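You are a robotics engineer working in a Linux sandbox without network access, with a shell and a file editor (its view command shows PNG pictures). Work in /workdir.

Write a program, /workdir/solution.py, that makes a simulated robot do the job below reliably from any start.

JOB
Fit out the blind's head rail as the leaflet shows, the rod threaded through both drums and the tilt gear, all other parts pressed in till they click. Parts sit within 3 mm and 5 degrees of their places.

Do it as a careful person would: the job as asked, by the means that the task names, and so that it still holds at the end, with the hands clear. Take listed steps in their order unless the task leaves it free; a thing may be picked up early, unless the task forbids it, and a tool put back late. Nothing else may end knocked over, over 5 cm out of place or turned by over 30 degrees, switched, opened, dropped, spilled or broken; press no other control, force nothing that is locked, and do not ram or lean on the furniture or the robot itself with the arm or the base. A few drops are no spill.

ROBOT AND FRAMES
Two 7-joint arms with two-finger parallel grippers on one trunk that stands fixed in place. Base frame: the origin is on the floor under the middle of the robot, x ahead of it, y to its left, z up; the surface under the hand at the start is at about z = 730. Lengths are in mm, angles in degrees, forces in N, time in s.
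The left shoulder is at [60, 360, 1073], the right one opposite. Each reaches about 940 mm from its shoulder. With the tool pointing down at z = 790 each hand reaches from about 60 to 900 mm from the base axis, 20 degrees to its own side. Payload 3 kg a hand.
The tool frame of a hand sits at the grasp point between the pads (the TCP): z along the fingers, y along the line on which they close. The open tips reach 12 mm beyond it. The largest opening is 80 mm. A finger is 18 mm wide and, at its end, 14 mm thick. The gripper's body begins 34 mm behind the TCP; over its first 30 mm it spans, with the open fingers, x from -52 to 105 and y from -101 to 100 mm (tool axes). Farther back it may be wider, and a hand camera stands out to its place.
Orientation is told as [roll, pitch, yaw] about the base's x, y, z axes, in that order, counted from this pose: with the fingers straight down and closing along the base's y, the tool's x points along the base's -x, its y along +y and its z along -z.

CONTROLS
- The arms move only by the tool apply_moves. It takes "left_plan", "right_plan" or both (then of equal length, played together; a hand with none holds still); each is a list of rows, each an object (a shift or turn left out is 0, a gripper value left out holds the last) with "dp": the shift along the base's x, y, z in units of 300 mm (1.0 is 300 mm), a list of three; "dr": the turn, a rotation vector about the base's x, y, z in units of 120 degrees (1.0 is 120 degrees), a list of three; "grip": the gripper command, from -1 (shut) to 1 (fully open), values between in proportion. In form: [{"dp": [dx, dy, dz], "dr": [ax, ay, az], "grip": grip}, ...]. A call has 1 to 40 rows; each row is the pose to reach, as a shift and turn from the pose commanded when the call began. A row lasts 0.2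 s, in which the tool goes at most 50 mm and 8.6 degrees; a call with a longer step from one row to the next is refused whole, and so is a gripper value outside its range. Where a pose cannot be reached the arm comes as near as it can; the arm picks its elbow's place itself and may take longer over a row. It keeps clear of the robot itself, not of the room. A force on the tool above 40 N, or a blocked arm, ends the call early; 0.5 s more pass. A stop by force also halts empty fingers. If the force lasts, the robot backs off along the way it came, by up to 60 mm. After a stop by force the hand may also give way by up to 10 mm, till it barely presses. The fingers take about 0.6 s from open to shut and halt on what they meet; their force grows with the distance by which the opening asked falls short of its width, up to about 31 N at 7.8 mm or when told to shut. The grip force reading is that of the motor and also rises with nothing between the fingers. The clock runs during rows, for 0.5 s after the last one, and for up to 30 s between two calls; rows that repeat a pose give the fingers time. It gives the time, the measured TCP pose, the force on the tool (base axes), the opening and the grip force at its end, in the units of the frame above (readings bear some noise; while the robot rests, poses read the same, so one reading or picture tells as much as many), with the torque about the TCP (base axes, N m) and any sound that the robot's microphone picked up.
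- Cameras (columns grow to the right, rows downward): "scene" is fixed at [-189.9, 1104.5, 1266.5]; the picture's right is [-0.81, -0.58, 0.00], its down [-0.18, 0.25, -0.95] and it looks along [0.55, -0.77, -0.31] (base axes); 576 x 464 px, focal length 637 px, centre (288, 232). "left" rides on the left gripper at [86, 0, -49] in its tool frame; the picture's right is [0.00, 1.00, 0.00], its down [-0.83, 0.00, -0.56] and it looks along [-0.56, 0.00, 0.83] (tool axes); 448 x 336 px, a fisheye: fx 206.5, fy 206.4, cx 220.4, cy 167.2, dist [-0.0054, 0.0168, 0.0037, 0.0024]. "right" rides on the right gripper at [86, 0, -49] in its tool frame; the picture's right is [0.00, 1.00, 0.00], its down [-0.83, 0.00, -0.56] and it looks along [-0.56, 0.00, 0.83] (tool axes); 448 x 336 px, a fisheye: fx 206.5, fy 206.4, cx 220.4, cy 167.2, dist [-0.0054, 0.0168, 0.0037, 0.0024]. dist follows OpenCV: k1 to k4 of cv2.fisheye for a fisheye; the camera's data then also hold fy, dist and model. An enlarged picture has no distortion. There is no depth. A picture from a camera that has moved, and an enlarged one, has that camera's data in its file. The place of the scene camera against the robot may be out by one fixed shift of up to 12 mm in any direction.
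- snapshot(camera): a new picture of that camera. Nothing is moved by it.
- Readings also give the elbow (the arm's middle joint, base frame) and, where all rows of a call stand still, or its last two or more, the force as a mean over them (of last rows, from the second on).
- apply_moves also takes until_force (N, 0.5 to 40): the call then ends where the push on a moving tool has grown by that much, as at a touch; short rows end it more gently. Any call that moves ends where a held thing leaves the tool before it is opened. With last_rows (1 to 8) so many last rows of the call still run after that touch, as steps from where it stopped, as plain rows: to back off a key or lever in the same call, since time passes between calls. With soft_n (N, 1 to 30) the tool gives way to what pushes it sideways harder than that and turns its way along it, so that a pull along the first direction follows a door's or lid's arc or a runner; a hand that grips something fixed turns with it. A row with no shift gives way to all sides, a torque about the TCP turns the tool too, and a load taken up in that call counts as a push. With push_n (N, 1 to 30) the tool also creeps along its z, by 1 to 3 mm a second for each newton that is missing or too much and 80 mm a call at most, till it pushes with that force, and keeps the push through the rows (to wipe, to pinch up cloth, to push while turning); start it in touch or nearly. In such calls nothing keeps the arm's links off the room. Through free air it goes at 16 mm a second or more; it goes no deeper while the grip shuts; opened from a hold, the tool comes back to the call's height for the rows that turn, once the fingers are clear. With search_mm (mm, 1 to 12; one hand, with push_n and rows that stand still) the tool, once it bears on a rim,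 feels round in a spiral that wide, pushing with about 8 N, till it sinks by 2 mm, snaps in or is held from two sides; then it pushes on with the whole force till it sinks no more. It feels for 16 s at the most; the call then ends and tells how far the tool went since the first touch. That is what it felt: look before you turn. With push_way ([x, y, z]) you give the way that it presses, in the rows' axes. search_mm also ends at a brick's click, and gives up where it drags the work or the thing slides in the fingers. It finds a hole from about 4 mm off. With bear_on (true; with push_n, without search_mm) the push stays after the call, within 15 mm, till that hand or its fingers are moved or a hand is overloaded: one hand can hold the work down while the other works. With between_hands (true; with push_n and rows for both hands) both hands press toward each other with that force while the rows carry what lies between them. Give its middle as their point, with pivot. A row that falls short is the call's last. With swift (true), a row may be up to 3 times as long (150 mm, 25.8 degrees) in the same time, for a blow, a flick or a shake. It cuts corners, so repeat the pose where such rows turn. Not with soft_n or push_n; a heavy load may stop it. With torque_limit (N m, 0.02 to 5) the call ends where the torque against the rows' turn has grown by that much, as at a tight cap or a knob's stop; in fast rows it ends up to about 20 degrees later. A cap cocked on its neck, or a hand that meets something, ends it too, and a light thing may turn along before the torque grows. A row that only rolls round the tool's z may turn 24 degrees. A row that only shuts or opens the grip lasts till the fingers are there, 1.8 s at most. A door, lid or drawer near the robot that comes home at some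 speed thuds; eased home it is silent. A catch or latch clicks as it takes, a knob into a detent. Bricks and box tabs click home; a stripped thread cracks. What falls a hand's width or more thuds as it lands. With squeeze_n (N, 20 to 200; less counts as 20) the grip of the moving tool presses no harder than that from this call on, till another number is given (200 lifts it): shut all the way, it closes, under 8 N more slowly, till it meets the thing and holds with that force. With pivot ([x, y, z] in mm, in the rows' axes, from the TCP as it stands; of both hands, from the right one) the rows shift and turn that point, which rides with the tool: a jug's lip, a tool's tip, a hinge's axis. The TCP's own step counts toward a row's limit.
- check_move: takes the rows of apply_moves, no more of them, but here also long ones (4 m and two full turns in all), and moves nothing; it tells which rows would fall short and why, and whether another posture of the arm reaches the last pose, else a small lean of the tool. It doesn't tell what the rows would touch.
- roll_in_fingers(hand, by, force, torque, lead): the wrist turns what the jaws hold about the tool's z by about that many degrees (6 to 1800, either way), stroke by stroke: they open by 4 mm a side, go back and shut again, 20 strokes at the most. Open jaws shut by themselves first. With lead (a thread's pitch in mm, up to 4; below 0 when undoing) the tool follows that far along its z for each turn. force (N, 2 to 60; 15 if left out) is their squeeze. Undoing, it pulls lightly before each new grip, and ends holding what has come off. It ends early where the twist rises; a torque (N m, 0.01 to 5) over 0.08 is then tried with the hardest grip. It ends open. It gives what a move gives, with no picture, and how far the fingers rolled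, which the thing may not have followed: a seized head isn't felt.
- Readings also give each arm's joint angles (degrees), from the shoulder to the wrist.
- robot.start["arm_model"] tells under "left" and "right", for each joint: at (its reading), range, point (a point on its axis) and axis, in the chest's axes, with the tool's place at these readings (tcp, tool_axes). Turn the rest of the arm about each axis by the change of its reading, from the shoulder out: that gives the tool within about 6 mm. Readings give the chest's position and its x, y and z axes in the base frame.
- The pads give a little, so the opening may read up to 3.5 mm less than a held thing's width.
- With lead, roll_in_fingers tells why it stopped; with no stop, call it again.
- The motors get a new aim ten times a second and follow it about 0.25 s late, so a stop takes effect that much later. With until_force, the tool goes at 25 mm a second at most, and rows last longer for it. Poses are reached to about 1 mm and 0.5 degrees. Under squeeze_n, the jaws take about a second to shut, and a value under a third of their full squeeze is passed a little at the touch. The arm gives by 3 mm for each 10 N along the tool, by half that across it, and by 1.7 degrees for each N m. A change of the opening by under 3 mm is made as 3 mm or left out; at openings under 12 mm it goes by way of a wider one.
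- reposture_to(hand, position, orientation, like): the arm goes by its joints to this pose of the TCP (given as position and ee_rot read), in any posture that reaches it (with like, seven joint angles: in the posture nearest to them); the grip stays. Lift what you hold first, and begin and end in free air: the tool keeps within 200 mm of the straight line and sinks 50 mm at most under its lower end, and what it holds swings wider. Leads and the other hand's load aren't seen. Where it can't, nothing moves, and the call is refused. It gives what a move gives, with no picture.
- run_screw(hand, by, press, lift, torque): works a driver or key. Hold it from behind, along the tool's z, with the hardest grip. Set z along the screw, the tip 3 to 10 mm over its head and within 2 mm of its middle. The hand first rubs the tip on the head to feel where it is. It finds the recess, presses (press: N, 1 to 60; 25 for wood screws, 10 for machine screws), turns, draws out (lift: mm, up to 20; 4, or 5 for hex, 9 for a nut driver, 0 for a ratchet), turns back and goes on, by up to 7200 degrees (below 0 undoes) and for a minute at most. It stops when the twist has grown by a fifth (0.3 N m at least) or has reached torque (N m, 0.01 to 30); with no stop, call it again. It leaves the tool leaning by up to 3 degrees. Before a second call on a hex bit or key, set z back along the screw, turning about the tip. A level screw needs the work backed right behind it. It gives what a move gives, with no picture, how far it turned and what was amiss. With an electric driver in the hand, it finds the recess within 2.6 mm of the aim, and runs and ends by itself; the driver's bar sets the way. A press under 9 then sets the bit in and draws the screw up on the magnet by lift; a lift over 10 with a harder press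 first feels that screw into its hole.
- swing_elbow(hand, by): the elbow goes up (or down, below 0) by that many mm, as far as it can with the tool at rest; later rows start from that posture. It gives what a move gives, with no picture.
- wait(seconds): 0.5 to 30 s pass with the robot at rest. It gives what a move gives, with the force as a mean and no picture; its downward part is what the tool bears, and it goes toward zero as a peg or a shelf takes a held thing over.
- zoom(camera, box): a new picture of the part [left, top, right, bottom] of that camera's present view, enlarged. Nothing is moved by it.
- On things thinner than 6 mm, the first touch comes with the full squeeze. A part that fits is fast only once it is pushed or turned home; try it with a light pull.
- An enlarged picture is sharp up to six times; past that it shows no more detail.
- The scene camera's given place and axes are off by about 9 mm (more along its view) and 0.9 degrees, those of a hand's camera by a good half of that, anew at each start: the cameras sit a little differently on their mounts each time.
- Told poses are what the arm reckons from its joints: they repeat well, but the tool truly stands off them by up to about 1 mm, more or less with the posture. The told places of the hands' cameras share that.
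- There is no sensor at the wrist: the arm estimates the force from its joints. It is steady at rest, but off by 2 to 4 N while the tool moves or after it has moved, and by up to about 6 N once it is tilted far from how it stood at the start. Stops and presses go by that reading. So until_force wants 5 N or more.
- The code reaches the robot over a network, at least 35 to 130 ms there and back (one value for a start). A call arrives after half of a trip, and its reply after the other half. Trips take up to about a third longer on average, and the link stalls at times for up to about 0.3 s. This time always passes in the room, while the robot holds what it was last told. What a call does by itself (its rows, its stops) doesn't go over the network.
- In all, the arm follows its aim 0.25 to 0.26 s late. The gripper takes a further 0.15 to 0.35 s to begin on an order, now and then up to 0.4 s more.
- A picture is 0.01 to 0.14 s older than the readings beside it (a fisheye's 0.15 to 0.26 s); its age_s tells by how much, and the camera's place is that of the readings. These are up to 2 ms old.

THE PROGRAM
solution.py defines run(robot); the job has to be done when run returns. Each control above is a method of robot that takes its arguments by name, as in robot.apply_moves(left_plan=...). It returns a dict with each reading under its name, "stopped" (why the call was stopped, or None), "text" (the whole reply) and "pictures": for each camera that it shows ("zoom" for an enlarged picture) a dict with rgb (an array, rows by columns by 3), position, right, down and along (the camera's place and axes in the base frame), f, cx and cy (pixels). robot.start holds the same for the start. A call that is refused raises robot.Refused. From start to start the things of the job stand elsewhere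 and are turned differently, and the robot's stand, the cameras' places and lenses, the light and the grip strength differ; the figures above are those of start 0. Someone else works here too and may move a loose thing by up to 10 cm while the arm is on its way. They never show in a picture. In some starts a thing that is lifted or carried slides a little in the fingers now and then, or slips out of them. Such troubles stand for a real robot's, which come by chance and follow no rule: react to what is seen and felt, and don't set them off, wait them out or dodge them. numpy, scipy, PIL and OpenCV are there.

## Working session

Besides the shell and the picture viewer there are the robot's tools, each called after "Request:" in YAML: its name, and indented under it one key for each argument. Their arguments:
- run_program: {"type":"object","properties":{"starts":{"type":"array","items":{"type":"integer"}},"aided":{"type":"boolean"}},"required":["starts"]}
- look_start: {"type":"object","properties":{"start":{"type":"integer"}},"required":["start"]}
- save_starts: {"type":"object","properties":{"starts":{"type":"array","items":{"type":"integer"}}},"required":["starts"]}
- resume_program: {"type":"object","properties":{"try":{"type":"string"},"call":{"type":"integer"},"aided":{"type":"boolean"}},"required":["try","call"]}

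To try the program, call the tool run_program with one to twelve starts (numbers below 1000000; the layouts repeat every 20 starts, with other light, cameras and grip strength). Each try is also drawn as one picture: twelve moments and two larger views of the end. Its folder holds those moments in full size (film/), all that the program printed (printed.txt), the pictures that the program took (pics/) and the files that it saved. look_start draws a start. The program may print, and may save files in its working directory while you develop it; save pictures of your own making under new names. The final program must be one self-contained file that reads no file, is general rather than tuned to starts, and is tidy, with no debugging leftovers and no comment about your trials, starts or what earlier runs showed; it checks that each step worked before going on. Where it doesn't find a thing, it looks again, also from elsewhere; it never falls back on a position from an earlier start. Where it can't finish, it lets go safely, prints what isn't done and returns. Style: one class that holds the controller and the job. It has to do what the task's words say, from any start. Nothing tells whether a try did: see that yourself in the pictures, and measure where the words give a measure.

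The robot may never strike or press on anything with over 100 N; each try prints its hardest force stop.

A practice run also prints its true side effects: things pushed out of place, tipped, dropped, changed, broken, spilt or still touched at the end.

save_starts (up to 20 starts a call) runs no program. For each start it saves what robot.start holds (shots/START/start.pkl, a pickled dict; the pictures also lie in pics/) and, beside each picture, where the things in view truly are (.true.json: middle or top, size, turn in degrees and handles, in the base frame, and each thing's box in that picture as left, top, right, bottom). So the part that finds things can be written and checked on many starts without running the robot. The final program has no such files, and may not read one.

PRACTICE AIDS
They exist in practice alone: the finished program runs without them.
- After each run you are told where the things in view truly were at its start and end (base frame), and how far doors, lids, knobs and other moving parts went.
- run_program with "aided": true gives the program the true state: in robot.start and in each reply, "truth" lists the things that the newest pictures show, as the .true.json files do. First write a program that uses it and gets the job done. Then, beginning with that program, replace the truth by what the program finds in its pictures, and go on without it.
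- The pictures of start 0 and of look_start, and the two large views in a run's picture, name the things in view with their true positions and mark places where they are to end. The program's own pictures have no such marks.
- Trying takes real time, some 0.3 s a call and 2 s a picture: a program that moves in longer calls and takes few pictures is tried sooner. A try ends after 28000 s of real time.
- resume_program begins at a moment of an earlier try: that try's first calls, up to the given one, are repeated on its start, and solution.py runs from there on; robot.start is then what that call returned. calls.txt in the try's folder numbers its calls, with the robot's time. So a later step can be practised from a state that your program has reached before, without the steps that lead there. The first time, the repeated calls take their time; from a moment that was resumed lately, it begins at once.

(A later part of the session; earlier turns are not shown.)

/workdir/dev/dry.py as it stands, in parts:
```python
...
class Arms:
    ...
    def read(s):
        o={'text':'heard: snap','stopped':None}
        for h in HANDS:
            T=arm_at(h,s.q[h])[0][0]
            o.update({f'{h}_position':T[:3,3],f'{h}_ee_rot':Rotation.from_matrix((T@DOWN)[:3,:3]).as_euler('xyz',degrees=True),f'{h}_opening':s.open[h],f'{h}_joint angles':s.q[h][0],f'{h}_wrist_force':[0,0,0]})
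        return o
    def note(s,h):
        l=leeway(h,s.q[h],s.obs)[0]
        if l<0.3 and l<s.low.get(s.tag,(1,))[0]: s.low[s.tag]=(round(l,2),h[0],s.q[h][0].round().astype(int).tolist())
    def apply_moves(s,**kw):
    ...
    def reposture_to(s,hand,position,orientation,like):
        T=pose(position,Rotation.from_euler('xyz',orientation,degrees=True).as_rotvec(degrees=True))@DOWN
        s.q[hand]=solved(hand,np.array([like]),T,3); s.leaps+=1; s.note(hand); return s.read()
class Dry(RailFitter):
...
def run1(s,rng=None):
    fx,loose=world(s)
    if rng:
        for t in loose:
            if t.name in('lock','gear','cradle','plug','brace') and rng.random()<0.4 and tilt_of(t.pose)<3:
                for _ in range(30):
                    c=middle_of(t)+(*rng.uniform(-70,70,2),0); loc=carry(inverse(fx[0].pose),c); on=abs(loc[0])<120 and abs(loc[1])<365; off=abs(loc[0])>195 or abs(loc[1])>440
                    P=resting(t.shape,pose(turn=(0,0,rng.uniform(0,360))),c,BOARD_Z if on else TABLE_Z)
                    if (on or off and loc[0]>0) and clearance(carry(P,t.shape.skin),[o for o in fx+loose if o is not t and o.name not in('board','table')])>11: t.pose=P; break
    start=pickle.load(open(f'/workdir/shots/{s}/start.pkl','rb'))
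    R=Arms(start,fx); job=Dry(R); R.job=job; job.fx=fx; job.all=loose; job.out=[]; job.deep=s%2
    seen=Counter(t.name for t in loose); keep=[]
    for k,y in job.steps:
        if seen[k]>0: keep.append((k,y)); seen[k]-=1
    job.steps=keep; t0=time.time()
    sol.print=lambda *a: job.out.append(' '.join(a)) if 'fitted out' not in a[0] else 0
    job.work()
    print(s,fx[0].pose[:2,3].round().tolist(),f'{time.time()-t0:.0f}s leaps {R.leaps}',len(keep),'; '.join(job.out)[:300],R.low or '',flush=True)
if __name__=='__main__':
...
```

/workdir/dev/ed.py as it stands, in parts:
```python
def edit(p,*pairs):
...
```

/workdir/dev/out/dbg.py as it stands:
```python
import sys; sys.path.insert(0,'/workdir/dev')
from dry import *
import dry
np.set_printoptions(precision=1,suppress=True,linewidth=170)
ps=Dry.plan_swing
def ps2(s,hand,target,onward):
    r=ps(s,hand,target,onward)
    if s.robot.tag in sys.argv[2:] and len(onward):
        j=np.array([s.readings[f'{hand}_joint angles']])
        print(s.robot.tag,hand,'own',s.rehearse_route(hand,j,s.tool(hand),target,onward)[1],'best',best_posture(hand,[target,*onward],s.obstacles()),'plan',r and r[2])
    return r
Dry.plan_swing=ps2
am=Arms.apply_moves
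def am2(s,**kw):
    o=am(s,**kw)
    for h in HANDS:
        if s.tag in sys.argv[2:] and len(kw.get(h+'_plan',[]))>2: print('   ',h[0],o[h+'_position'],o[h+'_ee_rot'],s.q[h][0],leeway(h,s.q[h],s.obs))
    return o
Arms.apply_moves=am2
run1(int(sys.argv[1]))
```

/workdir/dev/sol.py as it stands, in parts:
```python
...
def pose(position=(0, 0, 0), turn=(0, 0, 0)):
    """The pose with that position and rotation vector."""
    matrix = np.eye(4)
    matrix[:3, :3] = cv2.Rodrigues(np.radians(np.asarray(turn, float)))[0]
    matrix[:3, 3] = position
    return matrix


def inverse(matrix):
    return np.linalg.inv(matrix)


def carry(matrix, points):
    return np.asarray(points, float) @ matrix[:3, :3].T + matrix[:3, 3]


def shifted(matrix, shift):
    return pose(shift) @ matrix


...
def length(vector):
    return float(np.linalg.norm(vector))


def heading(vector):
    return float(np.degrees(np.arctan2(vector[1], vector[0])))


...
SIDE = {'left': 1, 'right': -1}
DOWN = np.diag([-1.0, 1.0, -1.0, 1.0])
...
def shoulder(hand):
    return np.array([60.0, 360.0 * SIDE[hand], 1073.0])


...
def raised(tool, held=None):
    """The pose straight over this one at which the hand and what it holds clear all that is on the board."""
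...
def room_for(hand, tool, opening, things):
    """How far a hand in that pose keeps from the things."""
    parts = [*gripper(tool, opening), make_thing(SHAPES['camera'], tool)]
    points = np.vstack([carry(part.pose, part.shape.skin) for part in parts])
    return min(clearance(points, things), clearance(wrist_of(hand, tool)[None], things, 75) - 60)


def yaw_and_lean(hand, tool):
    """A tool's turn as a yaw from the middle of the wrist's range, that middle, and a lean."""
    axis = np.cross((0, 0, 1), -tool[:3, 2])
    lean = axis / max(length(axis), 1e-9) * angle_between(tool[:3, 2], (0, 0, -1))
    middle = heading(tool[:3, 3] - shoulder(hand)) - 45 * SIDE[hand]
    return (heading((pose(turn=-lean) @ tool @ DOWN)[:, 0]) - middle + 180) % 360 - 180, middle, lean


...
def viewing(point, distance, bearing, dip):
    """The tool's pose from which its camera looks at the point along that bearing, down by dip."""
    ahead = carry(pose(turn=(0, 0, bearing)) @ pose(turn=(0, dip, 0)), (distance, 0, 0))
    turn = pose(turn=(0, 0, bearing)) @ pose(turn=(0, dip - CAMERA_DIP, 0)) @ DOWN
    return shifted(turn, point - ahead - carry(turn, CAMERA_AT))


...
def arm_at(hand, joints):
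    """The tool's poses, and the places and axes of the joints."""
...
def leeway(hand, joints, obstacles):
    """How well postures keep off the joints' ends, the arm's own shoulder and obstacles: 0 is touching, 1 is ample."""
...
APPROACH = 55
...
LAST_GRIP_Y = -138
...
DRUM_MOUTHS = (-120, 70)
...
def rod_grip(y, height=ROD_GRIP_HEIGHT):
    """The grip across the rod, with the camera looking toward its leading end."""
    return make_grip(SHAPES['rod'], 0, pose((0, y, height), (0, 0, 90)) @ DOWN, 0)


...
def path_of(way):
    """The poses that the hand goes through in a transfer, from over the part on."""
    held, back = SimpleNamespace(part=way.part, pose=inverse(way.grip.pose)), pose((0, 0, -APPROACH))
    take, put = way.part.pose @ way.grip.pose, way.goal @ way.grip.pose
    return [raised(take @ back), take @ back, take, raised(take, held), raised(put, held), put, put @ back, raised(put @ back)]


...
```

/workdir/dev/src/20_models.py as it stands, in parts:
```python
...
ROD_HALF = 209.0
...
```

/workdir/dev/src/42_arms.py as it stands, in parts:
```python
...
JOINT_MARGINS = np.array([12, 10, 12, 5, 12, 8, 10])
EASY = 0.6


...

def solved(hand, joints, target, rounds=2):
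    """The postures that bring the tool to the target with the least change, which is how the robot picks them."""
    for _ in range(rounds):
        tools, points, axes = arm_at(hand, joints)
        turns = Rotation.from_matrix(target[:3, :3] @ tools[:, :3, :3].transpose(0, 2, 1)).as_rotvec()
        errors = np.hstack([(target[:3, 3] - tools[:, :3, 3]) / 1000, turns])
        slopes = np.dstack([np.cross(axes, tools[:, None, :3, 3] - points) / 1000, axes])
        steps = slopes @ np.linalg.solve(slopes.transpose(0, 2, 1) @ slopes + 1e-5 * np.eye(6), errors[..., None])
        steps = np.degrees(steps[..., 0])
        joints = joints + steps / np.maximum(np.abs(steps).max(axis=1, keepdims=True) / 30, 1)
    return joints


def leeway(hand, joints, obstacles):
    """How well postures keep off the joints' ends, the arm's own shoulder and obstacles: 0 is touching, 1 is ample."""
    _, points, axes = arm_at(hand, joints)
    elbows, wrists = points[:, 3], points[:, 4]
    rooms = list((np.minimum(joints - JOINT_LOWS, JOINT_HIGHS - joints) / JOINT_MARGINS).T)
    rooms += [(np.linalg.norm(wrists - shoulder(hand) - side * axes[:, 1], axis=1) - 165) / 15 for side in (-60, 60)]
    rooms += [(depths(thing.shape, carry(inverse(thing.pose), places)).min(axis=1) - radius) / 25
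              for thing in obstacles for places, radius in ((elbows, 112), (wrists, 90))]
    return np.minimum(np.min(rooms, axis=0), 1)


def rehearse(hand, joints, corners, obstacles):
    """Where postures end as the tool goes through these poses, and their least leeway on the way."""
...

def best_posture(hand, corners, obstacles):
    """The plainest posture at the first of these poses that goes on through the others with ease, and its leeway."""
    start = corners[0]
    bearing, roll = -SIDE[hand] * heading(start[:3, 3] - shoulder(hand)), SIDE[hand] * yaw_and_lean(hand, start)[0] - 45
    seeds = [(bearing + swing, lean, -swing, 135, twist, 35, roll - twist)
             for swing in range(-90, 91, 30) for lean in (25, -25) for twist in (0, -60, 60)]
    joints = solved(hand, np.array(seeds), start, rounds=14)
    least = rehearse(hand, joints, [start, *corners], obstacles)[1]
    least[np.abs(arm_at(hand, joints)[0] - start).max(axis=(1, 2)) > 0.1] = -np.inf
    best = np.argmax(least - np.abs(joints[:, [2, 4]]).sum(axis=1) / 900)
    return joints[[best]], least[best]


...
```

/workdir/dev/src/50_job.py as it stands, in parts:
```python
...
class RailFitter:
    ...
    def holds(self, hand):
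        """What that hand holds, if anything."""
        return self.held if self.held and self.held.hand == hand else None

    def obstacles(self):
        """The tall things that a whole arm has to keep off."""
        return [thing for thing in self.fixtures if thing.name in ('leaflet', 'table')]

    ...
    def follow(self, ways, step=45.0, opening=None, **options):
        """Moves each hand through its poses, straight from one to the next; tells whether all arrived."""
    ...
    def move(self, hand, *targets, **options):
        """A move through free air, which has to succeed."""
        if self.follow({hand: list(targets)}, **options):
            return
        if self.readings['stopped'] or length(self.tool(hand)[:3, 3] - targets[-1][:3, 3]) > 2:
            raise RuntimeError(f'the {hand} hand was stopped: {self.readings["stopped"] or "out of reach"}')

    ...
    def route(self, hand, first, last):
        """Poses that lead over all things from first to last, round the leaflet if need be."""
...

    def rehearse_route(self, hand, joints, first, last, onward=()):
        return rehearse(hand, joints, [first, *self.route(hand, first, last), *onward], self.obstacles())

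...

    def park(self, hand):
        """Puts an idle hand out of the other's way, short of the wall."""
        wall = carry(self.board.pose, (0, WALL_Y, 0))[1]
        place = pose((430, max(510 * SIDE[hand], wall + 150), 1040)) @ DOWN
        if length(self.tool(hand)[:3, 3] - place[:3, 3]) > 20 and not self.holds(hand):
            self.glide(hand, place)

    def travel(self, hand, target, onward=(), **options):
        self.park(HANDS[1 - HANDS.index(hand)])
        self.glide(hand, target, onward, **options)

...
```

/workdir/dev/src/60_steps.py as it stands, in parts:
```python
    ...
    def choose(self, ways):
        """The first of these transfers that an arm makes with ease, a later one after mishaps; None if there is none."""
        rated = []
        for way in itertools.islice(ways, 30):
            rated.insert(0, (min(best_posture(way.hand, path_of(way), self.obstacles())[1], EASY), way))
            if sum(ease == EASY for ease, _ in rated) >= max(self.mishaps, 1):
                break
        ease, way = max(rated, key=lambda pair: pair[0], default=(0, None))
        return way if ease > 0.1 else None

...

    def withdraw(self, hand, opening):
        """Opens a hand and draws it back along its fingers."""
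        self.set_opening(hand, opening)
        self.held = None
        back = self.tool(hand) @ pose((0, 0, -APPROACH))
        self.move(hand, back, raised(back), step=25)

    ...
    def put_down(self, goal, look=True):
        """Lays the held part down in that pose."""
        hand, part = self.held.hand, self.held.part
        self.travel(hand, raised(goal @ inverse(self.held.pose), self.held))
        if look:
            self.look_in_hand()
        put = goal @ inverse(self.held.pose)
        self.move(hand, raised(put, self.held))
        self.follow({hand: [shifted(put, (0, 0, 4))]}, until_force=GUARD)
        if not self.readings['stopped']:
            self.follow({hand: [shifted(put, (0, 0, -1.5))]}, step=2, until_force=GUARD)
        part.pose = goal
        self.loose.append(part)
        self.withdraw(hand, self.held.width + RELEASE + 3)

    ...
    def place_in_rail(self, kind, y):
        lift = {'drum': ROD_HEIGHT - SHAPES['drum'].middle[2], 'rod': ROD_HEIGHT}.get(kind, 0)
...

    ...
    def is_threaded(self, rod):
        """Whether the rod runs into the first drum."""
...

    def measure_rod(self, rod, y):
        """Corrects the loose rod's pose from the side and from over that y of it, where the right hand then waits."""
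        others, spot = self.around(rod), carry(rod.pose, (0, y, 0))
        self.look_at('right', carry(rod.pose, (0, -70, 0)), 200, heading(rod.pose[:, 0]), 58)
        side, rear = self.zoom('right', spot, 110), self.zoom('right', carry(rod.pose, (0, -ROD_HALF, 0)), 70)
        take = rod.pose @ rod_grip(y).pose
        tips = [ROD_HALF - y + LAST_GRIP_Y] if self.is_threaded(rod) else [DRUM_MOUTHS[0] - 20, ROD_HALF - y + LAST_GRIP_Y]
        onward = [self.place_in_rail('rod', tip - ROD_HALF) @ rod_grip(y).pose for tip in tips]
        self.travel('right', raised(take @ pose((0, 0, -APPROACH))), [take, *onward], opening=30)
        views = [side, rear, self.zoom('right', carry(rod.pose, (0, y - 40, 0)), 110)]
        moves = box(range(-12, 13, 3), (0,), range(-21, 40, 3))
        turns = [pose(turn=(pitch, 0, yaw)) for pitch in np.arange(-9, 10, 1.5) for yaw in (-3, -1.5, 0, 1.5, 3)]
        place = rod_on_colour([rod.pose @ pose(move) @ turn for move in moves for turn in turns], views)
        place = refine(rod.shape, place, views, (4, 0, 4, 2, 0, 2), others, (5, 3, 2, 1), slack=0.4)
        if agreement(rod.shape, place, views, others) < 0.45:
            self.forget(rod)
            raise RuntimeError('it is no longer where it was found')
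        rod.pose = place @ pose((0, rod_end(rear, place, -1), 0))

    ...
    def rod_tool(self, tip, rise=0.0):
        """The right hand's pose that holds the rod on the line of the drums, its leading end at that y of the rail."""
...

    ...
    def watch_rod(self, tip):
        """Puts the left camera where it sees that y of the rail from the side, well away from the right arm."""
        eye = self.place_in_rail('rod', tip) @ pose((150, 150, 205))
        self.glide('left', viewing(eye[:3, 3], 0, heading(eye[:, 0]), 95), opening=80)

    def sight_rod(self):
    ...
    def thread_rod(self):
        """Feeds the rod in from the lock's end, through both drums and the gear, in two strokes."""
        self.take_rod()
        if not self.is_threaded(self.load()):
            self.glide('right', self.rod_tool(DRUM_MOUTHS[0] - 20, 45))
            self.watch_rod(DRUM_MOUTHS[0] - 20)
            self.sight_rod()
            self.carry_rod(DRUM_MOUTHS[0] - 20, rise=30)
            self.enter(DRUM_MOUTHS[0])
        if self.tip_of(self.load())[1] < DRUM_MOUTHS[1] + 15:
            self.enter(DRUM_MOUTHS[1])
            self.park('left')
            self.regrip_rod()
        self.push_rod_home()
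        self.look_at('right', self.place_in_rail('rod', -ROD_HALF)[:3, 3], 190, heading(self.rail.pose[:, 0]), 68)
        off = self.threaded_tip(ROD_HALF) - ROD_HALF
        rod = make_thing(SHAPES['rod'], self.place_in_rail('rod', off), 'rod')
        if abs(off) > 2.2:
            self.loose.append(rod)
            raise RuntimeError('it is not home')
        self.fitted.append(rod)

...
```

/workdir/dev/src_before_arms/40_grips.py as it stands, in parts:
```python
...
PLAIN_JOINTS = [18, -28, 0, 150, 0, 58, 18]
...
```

```bash
cd /workdir && cat >> dev/out/dbg.py <<'EOF'
EOF
python3 - <<'EOF'
import sys; sys.path.insert(0,'/workdir/dev')
from dry import *
np.set_printoptions(precision=1,suppress=True,linewidth=170)
sc=sol.swing_is_clear
def sc2(hand,first,last,obs):
    joints=np.linspace(first[0],last[0],15); tools=arm_at(hand,joints)[0]
    strays = tools[:, :3, 3] - np.linspace(tools[0, :3, 3], tools[-1, :3, 3], len(tools))
    r=sc(hand,first,last,obs)
    print(hand[0],r,tools[0,:3,3],tools[-1,:3,3],first[0].round(),last[0].round(),np.linalg.norm(strays,axis=1).max().round(),(tools[:,2,3].min()-tools[[0,-1],2,3].min()).round(),leeway(hand,joints[3:],obs).min().round(1),round(max(raised(t)[2,3]-t[2,3] for t in tools)),round(min(room_for(hand,t,80,obs) for t in tools)))
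    return r
sol.swing_is_clear=sc2
run1(5)
EOF
```

```text
l False [351.4 327.  860.8] [530.  357.  869.5] [  5. -11.   1. 167.   3.  36.   4.] [  79.   37.  -75.  139.   55.   45. -127.] 87.0 -64.0 1.0 52 12
l False [351.4 327.  860.8] [351.4 327.  860.8] [  5. -11.   1. 167.   3.  36.   4.] [115.  52. -95. 162.  63.  65. -39.] 156.0 -90.0 1.0 64 12
l False [351.4 327.  860.8] [ 450.  250. 1030.] [  5. -11.   1. 167.   3.  36.   4.] [ 120.   61. -114.  143.   54.   80.  -26.] 207.0 -74.0 1.0 49 12
l False [ 450.  250. 1030.] [530.  357.  869.5] [  9. -22.   7. 148.   3.  54.  13.] [  79.   37.  -75.  139.   55.   45. -127.] 105.0 -41.0 1.0 17 12
l False [ 450.  250. 1030.] [351.4 327.  860.8] [  9. -22.   7. 148.   3.  54.  13.] [115.  52. -95. 162.  63.  65. -39.] 184.0 -74.0 1.0 49 12
l False [ 450.  250. 1030.] [ 450.  250. 1030.] [  9. -22.   7. 148.   3.  54.  13.] [ 120.   61. -114.  143.   54.   80.  -26.] 228.0 -202.0 1.0 7 12
l False [351.4 327.  925.8] [530.  357.  934.5] [  5. -24.   1. 166.   2.  51.   4.] [  91.   34.  -91.  139.   46.   52. -122.] 112.0 -90.0 1.0 16 12
l False [351.4 327.  925.8] [351.4 327.  925.8] [  5. -24.   1. 166.   2.  51.   4.] [ 121.   60. -109.  161.   55.   77.  -37.] 188.0 -124.0 1.0 33 12
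l False [351.4 327.  925.8] [ 450.  250. 1030.] [  5. -24.   1. 166.   2.  51.   4.] [ 120.   61. -114.  143.   54.   80.  -26.] 206.0 -111.0 1.0 20 12
l False [ 450.  250. 1030.] [530.  357.  934.5] [  9. -22.   7. 148.   3.  54.  13.] [  91.   34.  -91.  139.   46.   52. -122.] 122.0 -78.0 1.0 0 12
l False [ 450.  250. 1030.] [351.4 327.  925.8] [  9. -22.   7. 148.   3.  54.  13.] [ 121.   60. -109.  161.   55.   77.  -37.] 211.0 -122.0 1.0 29 12
l False [ 450.  250. 1030.] [ 450.  250. 1030.] [  9. -22.   7. 148.   3.  54.  13.] [ 120.   61. -114.  143.   54.   80.  -26.] 228.0 -202.0 1.0 7 12
l False [351.4 327.  995.7] [ 530.   357.  1004.5] [  5. -34.   1. 161.   2.  65.   5.] [ 101.   35. -105.  136.   40.   61. -119.] 140.0 -124.0 1.0 0 12
l False [351.4 327.  995.7] [351.4 327.  995.8] [  5. -34.   1. 161.   2.  65.   5.] [ 121.   66. -120.  156.   47.   89.  -37.] 204.0 -157.0 1.0 2 12
l False [351.4 327.  995.7] [ 450.  250. 1030.] [  5. -34.   1. 161.   2.  65.   5.] [ 120.   61. -114.  143.   54.   80.  -26.] 205.0 -158.0 1.0 0 12
l False [ 450.  250. 1030.] [ 530.   357.  1004.5] [  9. -22.   7. 148.   3.  54.  13.] [ 101.   35. -105.  136.   40.   61. -119.] 146.0 -128.0 1.0 0 12
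l False [ 450.  250. 1030.] [351.4 327.  995.8] [  9. -22.   7. 148.   3.  54.  13.] [ 121.   66. -120.  156.   47.   89.  -37.] 231.0 -176.0 1.0 14 12
l False [ 450.  250. 1030.] [ 450.  250. 1030.] [  9. -22.   7. 148.   3.  54.  13.] [ 120.   61. -114.  143.   54.   80.  -26.] 228.0 -202.0 1.0 7 12
l False [340.  366.  872.5] [421.   83.9 853.8] [-13. -22.  17. 177.  15.  25.  79.] [117.  36. -73. 142.  57.  42. -62.] 83.0 -66.0 0.9 50 12
l False [340.  366.  872.5] [340.  366.  872.5] [-13. -22.  17. 177.  15.  25.  79.] [ 123.   53. -102.  171.   72.   55.   43.] 198.0 -110.0 -0.4 99 -11
l False [340.  366.  872.5] [ 450.  250. 1030.] [-13. -22.  17. 177.  15.  25.  79.] [ 128.   48. -118.  145.   44.   70.  -19.] 196.0 -81.0 0.7 58 12
l False [ 450.  250. 1030.] [421.   83.9 853.8] [  7. -22.   8. 148.   4.  54.  13.] [117.  36. -73. 142.  57.  42. -62.] 101.0 -36.0 1.0 24 12
l False [ 450.  250. 1030.] [340.  366.  872.5] [  7. -22.   8. 148.   4.  54.  13.] [ 123.   53. -102.  171.   72.   55.   43.] 209.0 -94.0 0.4 79 9
l False [ 450.  250. 1030.] [ 450.  250. 1030.] [  7. -22.   8. 148.   4.  54.  13.] [ 128.   48. -118.  145.   44.   70.  -19.] 202.0 -186.0 1.0 0 12
l False [340.  366.  937.4] [421.   83.9 918.7] [-13. -38.  16. 175.  14.  43.  79.] [130.  33. -90. 142.  47.  49. -56.] 107.0 -91.0 1.0 15 12
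l False [340.  366.  937.4] [340.  366.  937.5] [-13. -38.  16. 175.  14.  43.  79.] [ 128.   64. -117.  170.   59.   68.   47.] 237.0 -148.0 -0.0 85 3
l False [340.  366.  937.4] [ 450.  250. 1030.] [-13. -38.  16. 175.  14.  43.  79.] [ 128.   48. -118.  145.   44.   70.  -19.] 197.0 -117.0 1.0 25 12
l False [ 450.  250. 1030.] [421.   83.9 918.7] [  7. -22.   8. 148.   4.  54.  13.] [130.  33. -90. 142.  47.  49. -56.] 119.0 -72.0 1.0 0 12
l False [ 450.  250. 1030.] [340.  366.  937.5] [  7. -22.   8. 148.   4.  54.  13.] [ 128.   64. -117.  170.   59.   68.   47.] 239.0 -144.0 0.7 68 12
l False [ 450.  250. 1030.] [ 450.  250. 1030.] [  7. -22.   8. 148.   4.  54.  13.] [ 128.   48. -118.  145.   44.   70.  -19.] 202.0 -186.0 1.0 0 12
l False [ 340.   366.  1007.4] [421.   83.8 988.8] [-14. -49.  14. 169.  12.  59.  79.] [ 141.   35. -106.  140.   41.   58.  -53.] 141.0 -128.0 1.0 0 12
l False [ 340.   366.  1007.4] [ 340.   366.  1007.5] [-14. -49.  14. 169.  12.  59.  79.] [ 127.   71. -129.  165.   48.   80.   48.] 249.0 -186.0 1.0 65 12
l False [ 340.   366.  1007.4] [ 450.  250. 1030.] [-14. -49.  14. 169.  12.  59.  79.] [ 128.   48. -118.  145.   44.   70.  -19.] 199.0 -164.0 1.0 0 12
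l False [ 450.  250. 1030.] [421.   83.8 988.8] [  7. -22.   8. 148.   4.  54.  13.] [ 141.   35. -106.  140.   41.   58.  -53.] 147.0 -124.0 1.0 0 12
l False [ 450.  250. 1030.] [ 340.   366.  1007.5] [  7. -22.   8. 148.   4.  54.  13.] [ 127.   71. -129.  165.   48.   80.   48.] 256.0 -199.0 1.0 53 12
l False [ 450.  250. 1030.] [ 450.  250. 1030.] [  7. -22.   8. 148.   4.  54.  13.] [ 128.   48. -118.  145.   44.   70.  -19.] 202.0 -186.0 1.0 0 12
r False [332.7  37.  930.5] [ 430. -433. 1055.] [-21.  17.  73. 134.  -7.  50.  58.] [-11. -29.  -0. 150.  -0.  59. -11.] 94.0 -17.0 1.0 0 12
r True [332.7  37.  930.5] [332.7  37.  930.5] [-21.  17.  73. 134.  -7.  50.  58.] [ 13.   7.  39. 134.   9.  50.  46.] 14.0 -13.0 1.0 0 12
5 [420.0, 17.0] 13s leaps 1 0  {'plug219': (np.float64(-0.7), 'l', [-8, -21, 9, 177, 8, 23, 83]), 'cradle95': (np.float64(-0.5), 'l', [-11, -16, 18, 176, 15, 20, 74])}
```

```bash
cd /workdir/dev && python3 - <<'EOF'
from ed import edit
edit('42_arms.py',
 (('def solved(', 'def leeway('), '''def slopes_of(tools, points, axes):
    """How each joint shifts (m) and turns the tool."""
    return np.dstack([np.cross(axes, tools[:, None, :3, 3] - points) / 1000, axes])


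def solved(hand, joints, target, rounds=2):
    """The postures that bring the tool to the target with the least change, which is how the robot picks them."""
    for _ in range(rounds):
        tools, points, axes = arm_at(hand, joints)
        turns = Rotation.from_matrix(target[:3, :3] @ tools[:, :3, :3].transpose(0, 2, 1)).as_rotvec()
        errors, slopes = np.hstack([(target[:3, 3] - tools[:, :3, 3]) / 1000, turns]), slopes_of(tools, points, axes)
        steps = slopes @ np.linalg.solve(slopes.transpose(0, 2, 1) @ slopes + 1e-5 * np.eye(6), errors[..., None])
        steps = np.degrees(steps[..., 0])
        joints = joints + steps / np.maximum(np.abs(steps).max(axis=1, keepdims=True) / 30, 1)
    return joints


'''),
 (('def best_posture(', None), '''def most_leeway(hand, corners, obstacles):
    """The leeway with which the best of many postures takes the tool through these poses."""
    start = corners[0]
    bearing, roll = -SIDE[hand] * heading(start[:3, 3] - shoulder(hand)), SIDE[hand] * yaw_and_lean(hand, start)[0] - 45
    seeds = [(bearing + swing, 25, -swing, 135, twist, 35, roll - twist) for swing in range(-75, 76, 25) for twist in (0, -60, 60)]
    joints = solved(hand, np.array(seeds), start, rounds=14)
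    there = np.abs(arm_at(hand, joints)[0] - start).max(axis=(1, 2)) < 0.1
    return np.where(there, rehearse(hand, joints, [start, *corners], obstacles)[1], -np.inf).max()


def best_swing(hand, joints, corners, obstacles):
    """The postures, a short step apart, by which an arm should swing round its tool at rest in the first pose
    before it goes through the others; and its leeway then. A plain posture is preferred, and no swing most of all.
    """
    chain, steps = [np.vstack([joints, joints])], np.outer((1, -1), np.ones(7))
    for _ in range(18):
        idle = np.linalg.svd(slopes_of(*arm_at(hand, chain[-1])))[0][..., -1]
        steps = 8 * idle * np.sign(np.sum(idle * steps, axis=1, keepdims=True)) / np.abs(idle).max(axis=1, keepdims=True)
        chain.append(solved(hand, chain[-1] + steps, corners[0]))
    rooms = leeway(hand, np.vstack(chain), obstacles).reshape(-1, 2)
    ends, least = rehearse(hand, np.vstack(chain), corners, obstacles)
    scores = (least - np.abs(ends[:, [2, 4]]).sum(axis=1) / 400).reshape(-1, 2)
    scores[np.minimum.accumulate(rooms) < min(rooms[0, 0], 0.4) - 0.1] = -np.inf
    scores[0] += 0.2
    count, side = np.unravel_index(scores.argmax(), scores.shape)
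    return [postures[side] for postures in chain[count:0:-3]][::-1], least.reshape(-1, 2)[count, side]
'''),
 ("EASY = 0.6\n", "PLAIN_JOINTS = np.array([10, -22, 5, 148, 3, 54, 13])\nEASY = 0.6\n"))
edit('50_job.py',
 (('    def rehearse_route(', '    def park('), '''    def reposture(self, hand, tool, joints):
        """Goes to a pose by the joints, in the posture nearest to these; tells whether it could."""
        turn = Rotation.from_matrix((tool @ DOWN)[:3, :3]).as_euler('xyz', degrees=True)
        try:
            self.readings = self.robot.reposture_to(hand=hand, position=tool[:3, 3].tolist(), orientation=turn.tolist(),
                                                    like=joints.tolist())
        except self.robot.Refused:
            return False
        return not self.readings['stopped']

    def ready_for(self, hand, corners):
        """Lifts a hand and swings its arm round it, if that eases the way through these poses; gives the leeway there."""
        tool, joints = self.tool(hand), np.array([self.readings[f'{hand}_joint angles']])
        high = shifted(raised(tool, self.holds(hand)), (0, 0, 20))
        joints, _ = rehearse(hand, joints, [tool, high], self.obstacles())
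        postures, least = best_swing(hand, joints, [high, *corners], self.obstacles())
        if postures:
            self.follow({hand: [high]})
        for posture in postures:
            if not self.reposture(hand, high, posture):
                break
        return least

    def glide(self, hand, target, onward=(), **options):
        """Moves a hand over all things to the target, where it takes on a posture that suits the poses to come."""
        if self.ready_for(hand, self.route(hand, self.tool(hand), target)) < -0.3 and not self.holds(hand):
            self.follow({hand: [shifted(raised(self.tool(hand)), (0, 0, 50))]})
            self.reposture(hand, pose((450, 250 * SIDE[hand], 1030)) @ DOWN, PLAIN_JOINTS)
            self.ready_for(hand, self.route(hand, self.tool(hand), target))
        self.move(hand, *self.route(hand, self.tool(hand), target), **options)
        if onward:
            self.ready_for(hand, [target, *onward])
            if length(self.tool(hand)[:3, 3] - target[:3, 3]) > 5:
                self.move(hand, target)

'''),
 ("place = pose((430, max(510 * SIDE[hand], wall + 150), 1040)) @ DOWN", "place = pose((580, max(510 * SIDE[hand], wall + 150), 1040)) @ DOWN"))
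edit('60_steps.py',
 ("min(best_posture(way.hand, path_of(way), self.obstacles())[1], EASY)", "min(most_leeway(way.hand, path_of(way), self.obstacles()), EASY)"),
 ('''        self.travel(hand, raised(goal @ inverse(self.held.pose), self.held))
        if look:''', '''        self.carry_over(goal)
        if look:'''),
 ("            self.travel(hand, raised(goal @ inverse(self.held.pose), self.held))\n", "            self.carry_over(goal)\n"),
 ('''    def withdraw(self, hand, opening):''', '''    def carry_over(self, goal):
        """Takes the held part to straight over the goal."""
        put = goal @ inverse(self.held.pose)
        self.travel(self.held.hand, raised(put, self.held), [put])

    def withdraw(self, hand, opening):'''),
 ('''        take = rod.pose @ rod_grip(y).pose
        tips = [ROD_HALF - y + LAST_GRIP_Y] if self.is_threaded(rod) else [DRUM_MOUTHS[0] - 20, ROD_HALF - y + LAST_GRIP_Y]
        onward = [self.place_in_rail('rod', tip - ROD_HALF) @ rod_grip(y).pose for tip in tips]
        self.travel('right', raised(take @ pose((0, 0, -APPROACH))), [take, *onward], opening=30)
''', '''        take = rod.pose @ rod_grip(y).pose
        self.travel('right', raised(take @ pose((0, 0, -APPROACH))), [take], opening=30)
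'''),
 ("self.glide('right', self.rod_tool(DRUM_MOUTHS[0] - 20, 45))", "strokes = [self.rod_tool(DRUM_MOUTHS[0] - 20), self.rod_tool(DRUM_MOUTHS[1] + 30)]\n            self.glide('right', shifted(strokes[0], (0, 0, 45)), strokes)"),
 ('''        eye = self.place_in_rail('rod', tip) @ pose((150, 150, 205))
        self.glide('left', viewing(eye[:3, 3], 0, heading(eye[:, 0]), 95), opening=80)
''', '''        place = self.place_in_rail('rod', tip)
        beyond, before = (viewing(carry(place, (x, 150, 205)), 0, heading(place[:, 0]), dip) for x, dip in ((150, 95), (-150, 80)))
        self.glide('left', beyond if most_leeway('left', [beyond], self.obstacles()) > EASY else before, opening=80)
'''))
EOF
cd /workdir && python3 dev/build.py && python3 - <<'EOF'
import re
p='/workdir/dev/dry.py'; s=open(p).read()
s=s.replace("s.q[hand]=solved(hand,np.array([like]),T,3); s.leaps+=1;","q=solved(hand,np.array([like],float),T,6); L=arm_at(hand,np.linspace(s.q[hand][0],q[0],9))[0][:,2,3]; s.sink=max(getattr(s,'sink',0),L[[0,-1]].min()-L.min()); s.big=getattr(s,'big',0)+(np.abs(q-s.q[hand]).max()>35); s.q[hand]=q; s.leaps+=1;")
s=s.replace("leaps {R.leaps}'","leaps {R.leaps} big {getattr(R,\"big\",0)} sink {getattr(R,\"sink\",0):.0f}'").replace("len(keep),'; '","'; '").replace("s.low[s.tag]=(round(l,2)","s.low[s.tag]=(round(float(l),2)")
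open(p,'w').write(s)
EOF
cat > dev/dry2.sh <<'EOF'
export OMP_NUM_THREADS=1 OPENBLAS_NUM_THREADS=1; cd /workdir
(python3 dev/dry.py $1 0 1 2 3 4 5 6 7 8 9 > dev/out/d1.txt 2>&1 & python3 dev/dry.py $1 10 11 12 13 14 15 16 17 18 19 > dev/out/d2.txt 2>&1; wait); cat dev/out/d1.txt dev/out/d2.txt | sed -e 's/, /,/g' -e 's/\.0//g' | cut -c1-${W:-330}
EOF
bash dev/dry2.sh
```

```text
0 [420,67] 22s leaps 18 big 0 sink 9 MOVE lock 
1 [470,17] 14s leaps 4 big 0 sink 0  
2 [420,-83] 13s leaps 28 big 0 sink 13  
3 [470,17] 11s leaps 3 big 0 sink 0  
4 [470,-83] 18s leaps 7 big 0 sink 3 MOVE gear; MOVE gear 
5 [420,17] 12s leaps 23 big 0 sink 12  
6 [420,-33] 10s leaps 14 big 0 sink 13  
7 [520,-133] 14s leaps 0 big 0 sink 0 MOVE gear; MOVE gear 
8 [470,-83] 8s leaps 0 big 0 sink 0  
9 [420,-33] 9s leaps 20 big 0 sink 13  
10 [570,-83] 12s leaps 0 big 0 sink 0  
11 [470,67] 15s leaps 4 big 0 sink 0  
12 [420,-33] 16s leaps 25 big 0 sink 13  
13 [420,17] 18s leaps 21 big 0 sink 12 MOVE lock; gearl(0,47)w34+10/l12,12/s0.3,0.3 
14 [470,-33] 10s leaps 4 big 0 sink 0  
15 [470,-33] 10s leaps 3 big 0 sink 0  
16 [470,17] 12s leaps 4 big 0 sink 0 MOVE cradle 
17 [420,-33] 16s leaps 26 big 0 sink 12 MOVE plug 
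18 [420,67] 11s leaps 17 big 0 sink 9  
19 [570,17] 9s leaps 0 big 0 sink 0  
```

```bash
cd /workdir && ls dev dev/src runs && wc -l dev/src/*.py
```

```text
dev:
b.py
base.py
base2.py
build.py
dry.py
dry2.sh
ed.py
jl.py
k1.py
k2.py
last_good_dev.py
ld.py
lg.sh
mk_test.py
mont.py
ortho.py
out
rec.py
replay.py
rl.py
run_job.py
run_survey.py
sm.py
sol.py
src
src_before_arms
t1.py
t10.py
t11.py
t12.py
t13.py
t2.py
t3.py
t4.py
t5.py
t6.py
t7.py
t8.py
t9.py
tv.py

dev/src:
10_geom.py
20_models.py
30_vision.py
40_grips.py
42_arms.py
45_plans.py
50_job.py
60_steps.py

runs:
002_start1
003_start0
004_start0
005_start0
006_start0
007_start0
008_start1
008_start10
008_start13
008_start14
008_start16
008_start17
008_start18
008_start3
008_start4
008_start5
008_start7
008_start9
009_start16
009_start7
010_start0
010_start1
010_start2
010_start5
011_start1
011_start2
012_start0
012_start1
012_start2
012_start7
013_start0
013_start1
013_start13
013_start16
014_start0
014_start1
014_start13
014_start17
015_start1
016_start1
017_start23
017_start24
017_start25
017_start26
017_start28
017_start29
017_start30
017_start31
  171 dev/src/10_geom.py
  115 dev/src/20_models.py
  447 dev/src/30_vision.py
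   97 dev/src/40_grips.py
   89 dev/src/42_arms.py
  138 dev/src/45_plans.py
  320 dev/src/50_job.py
  449 dev/src/60_steps.py
 1826 total
```

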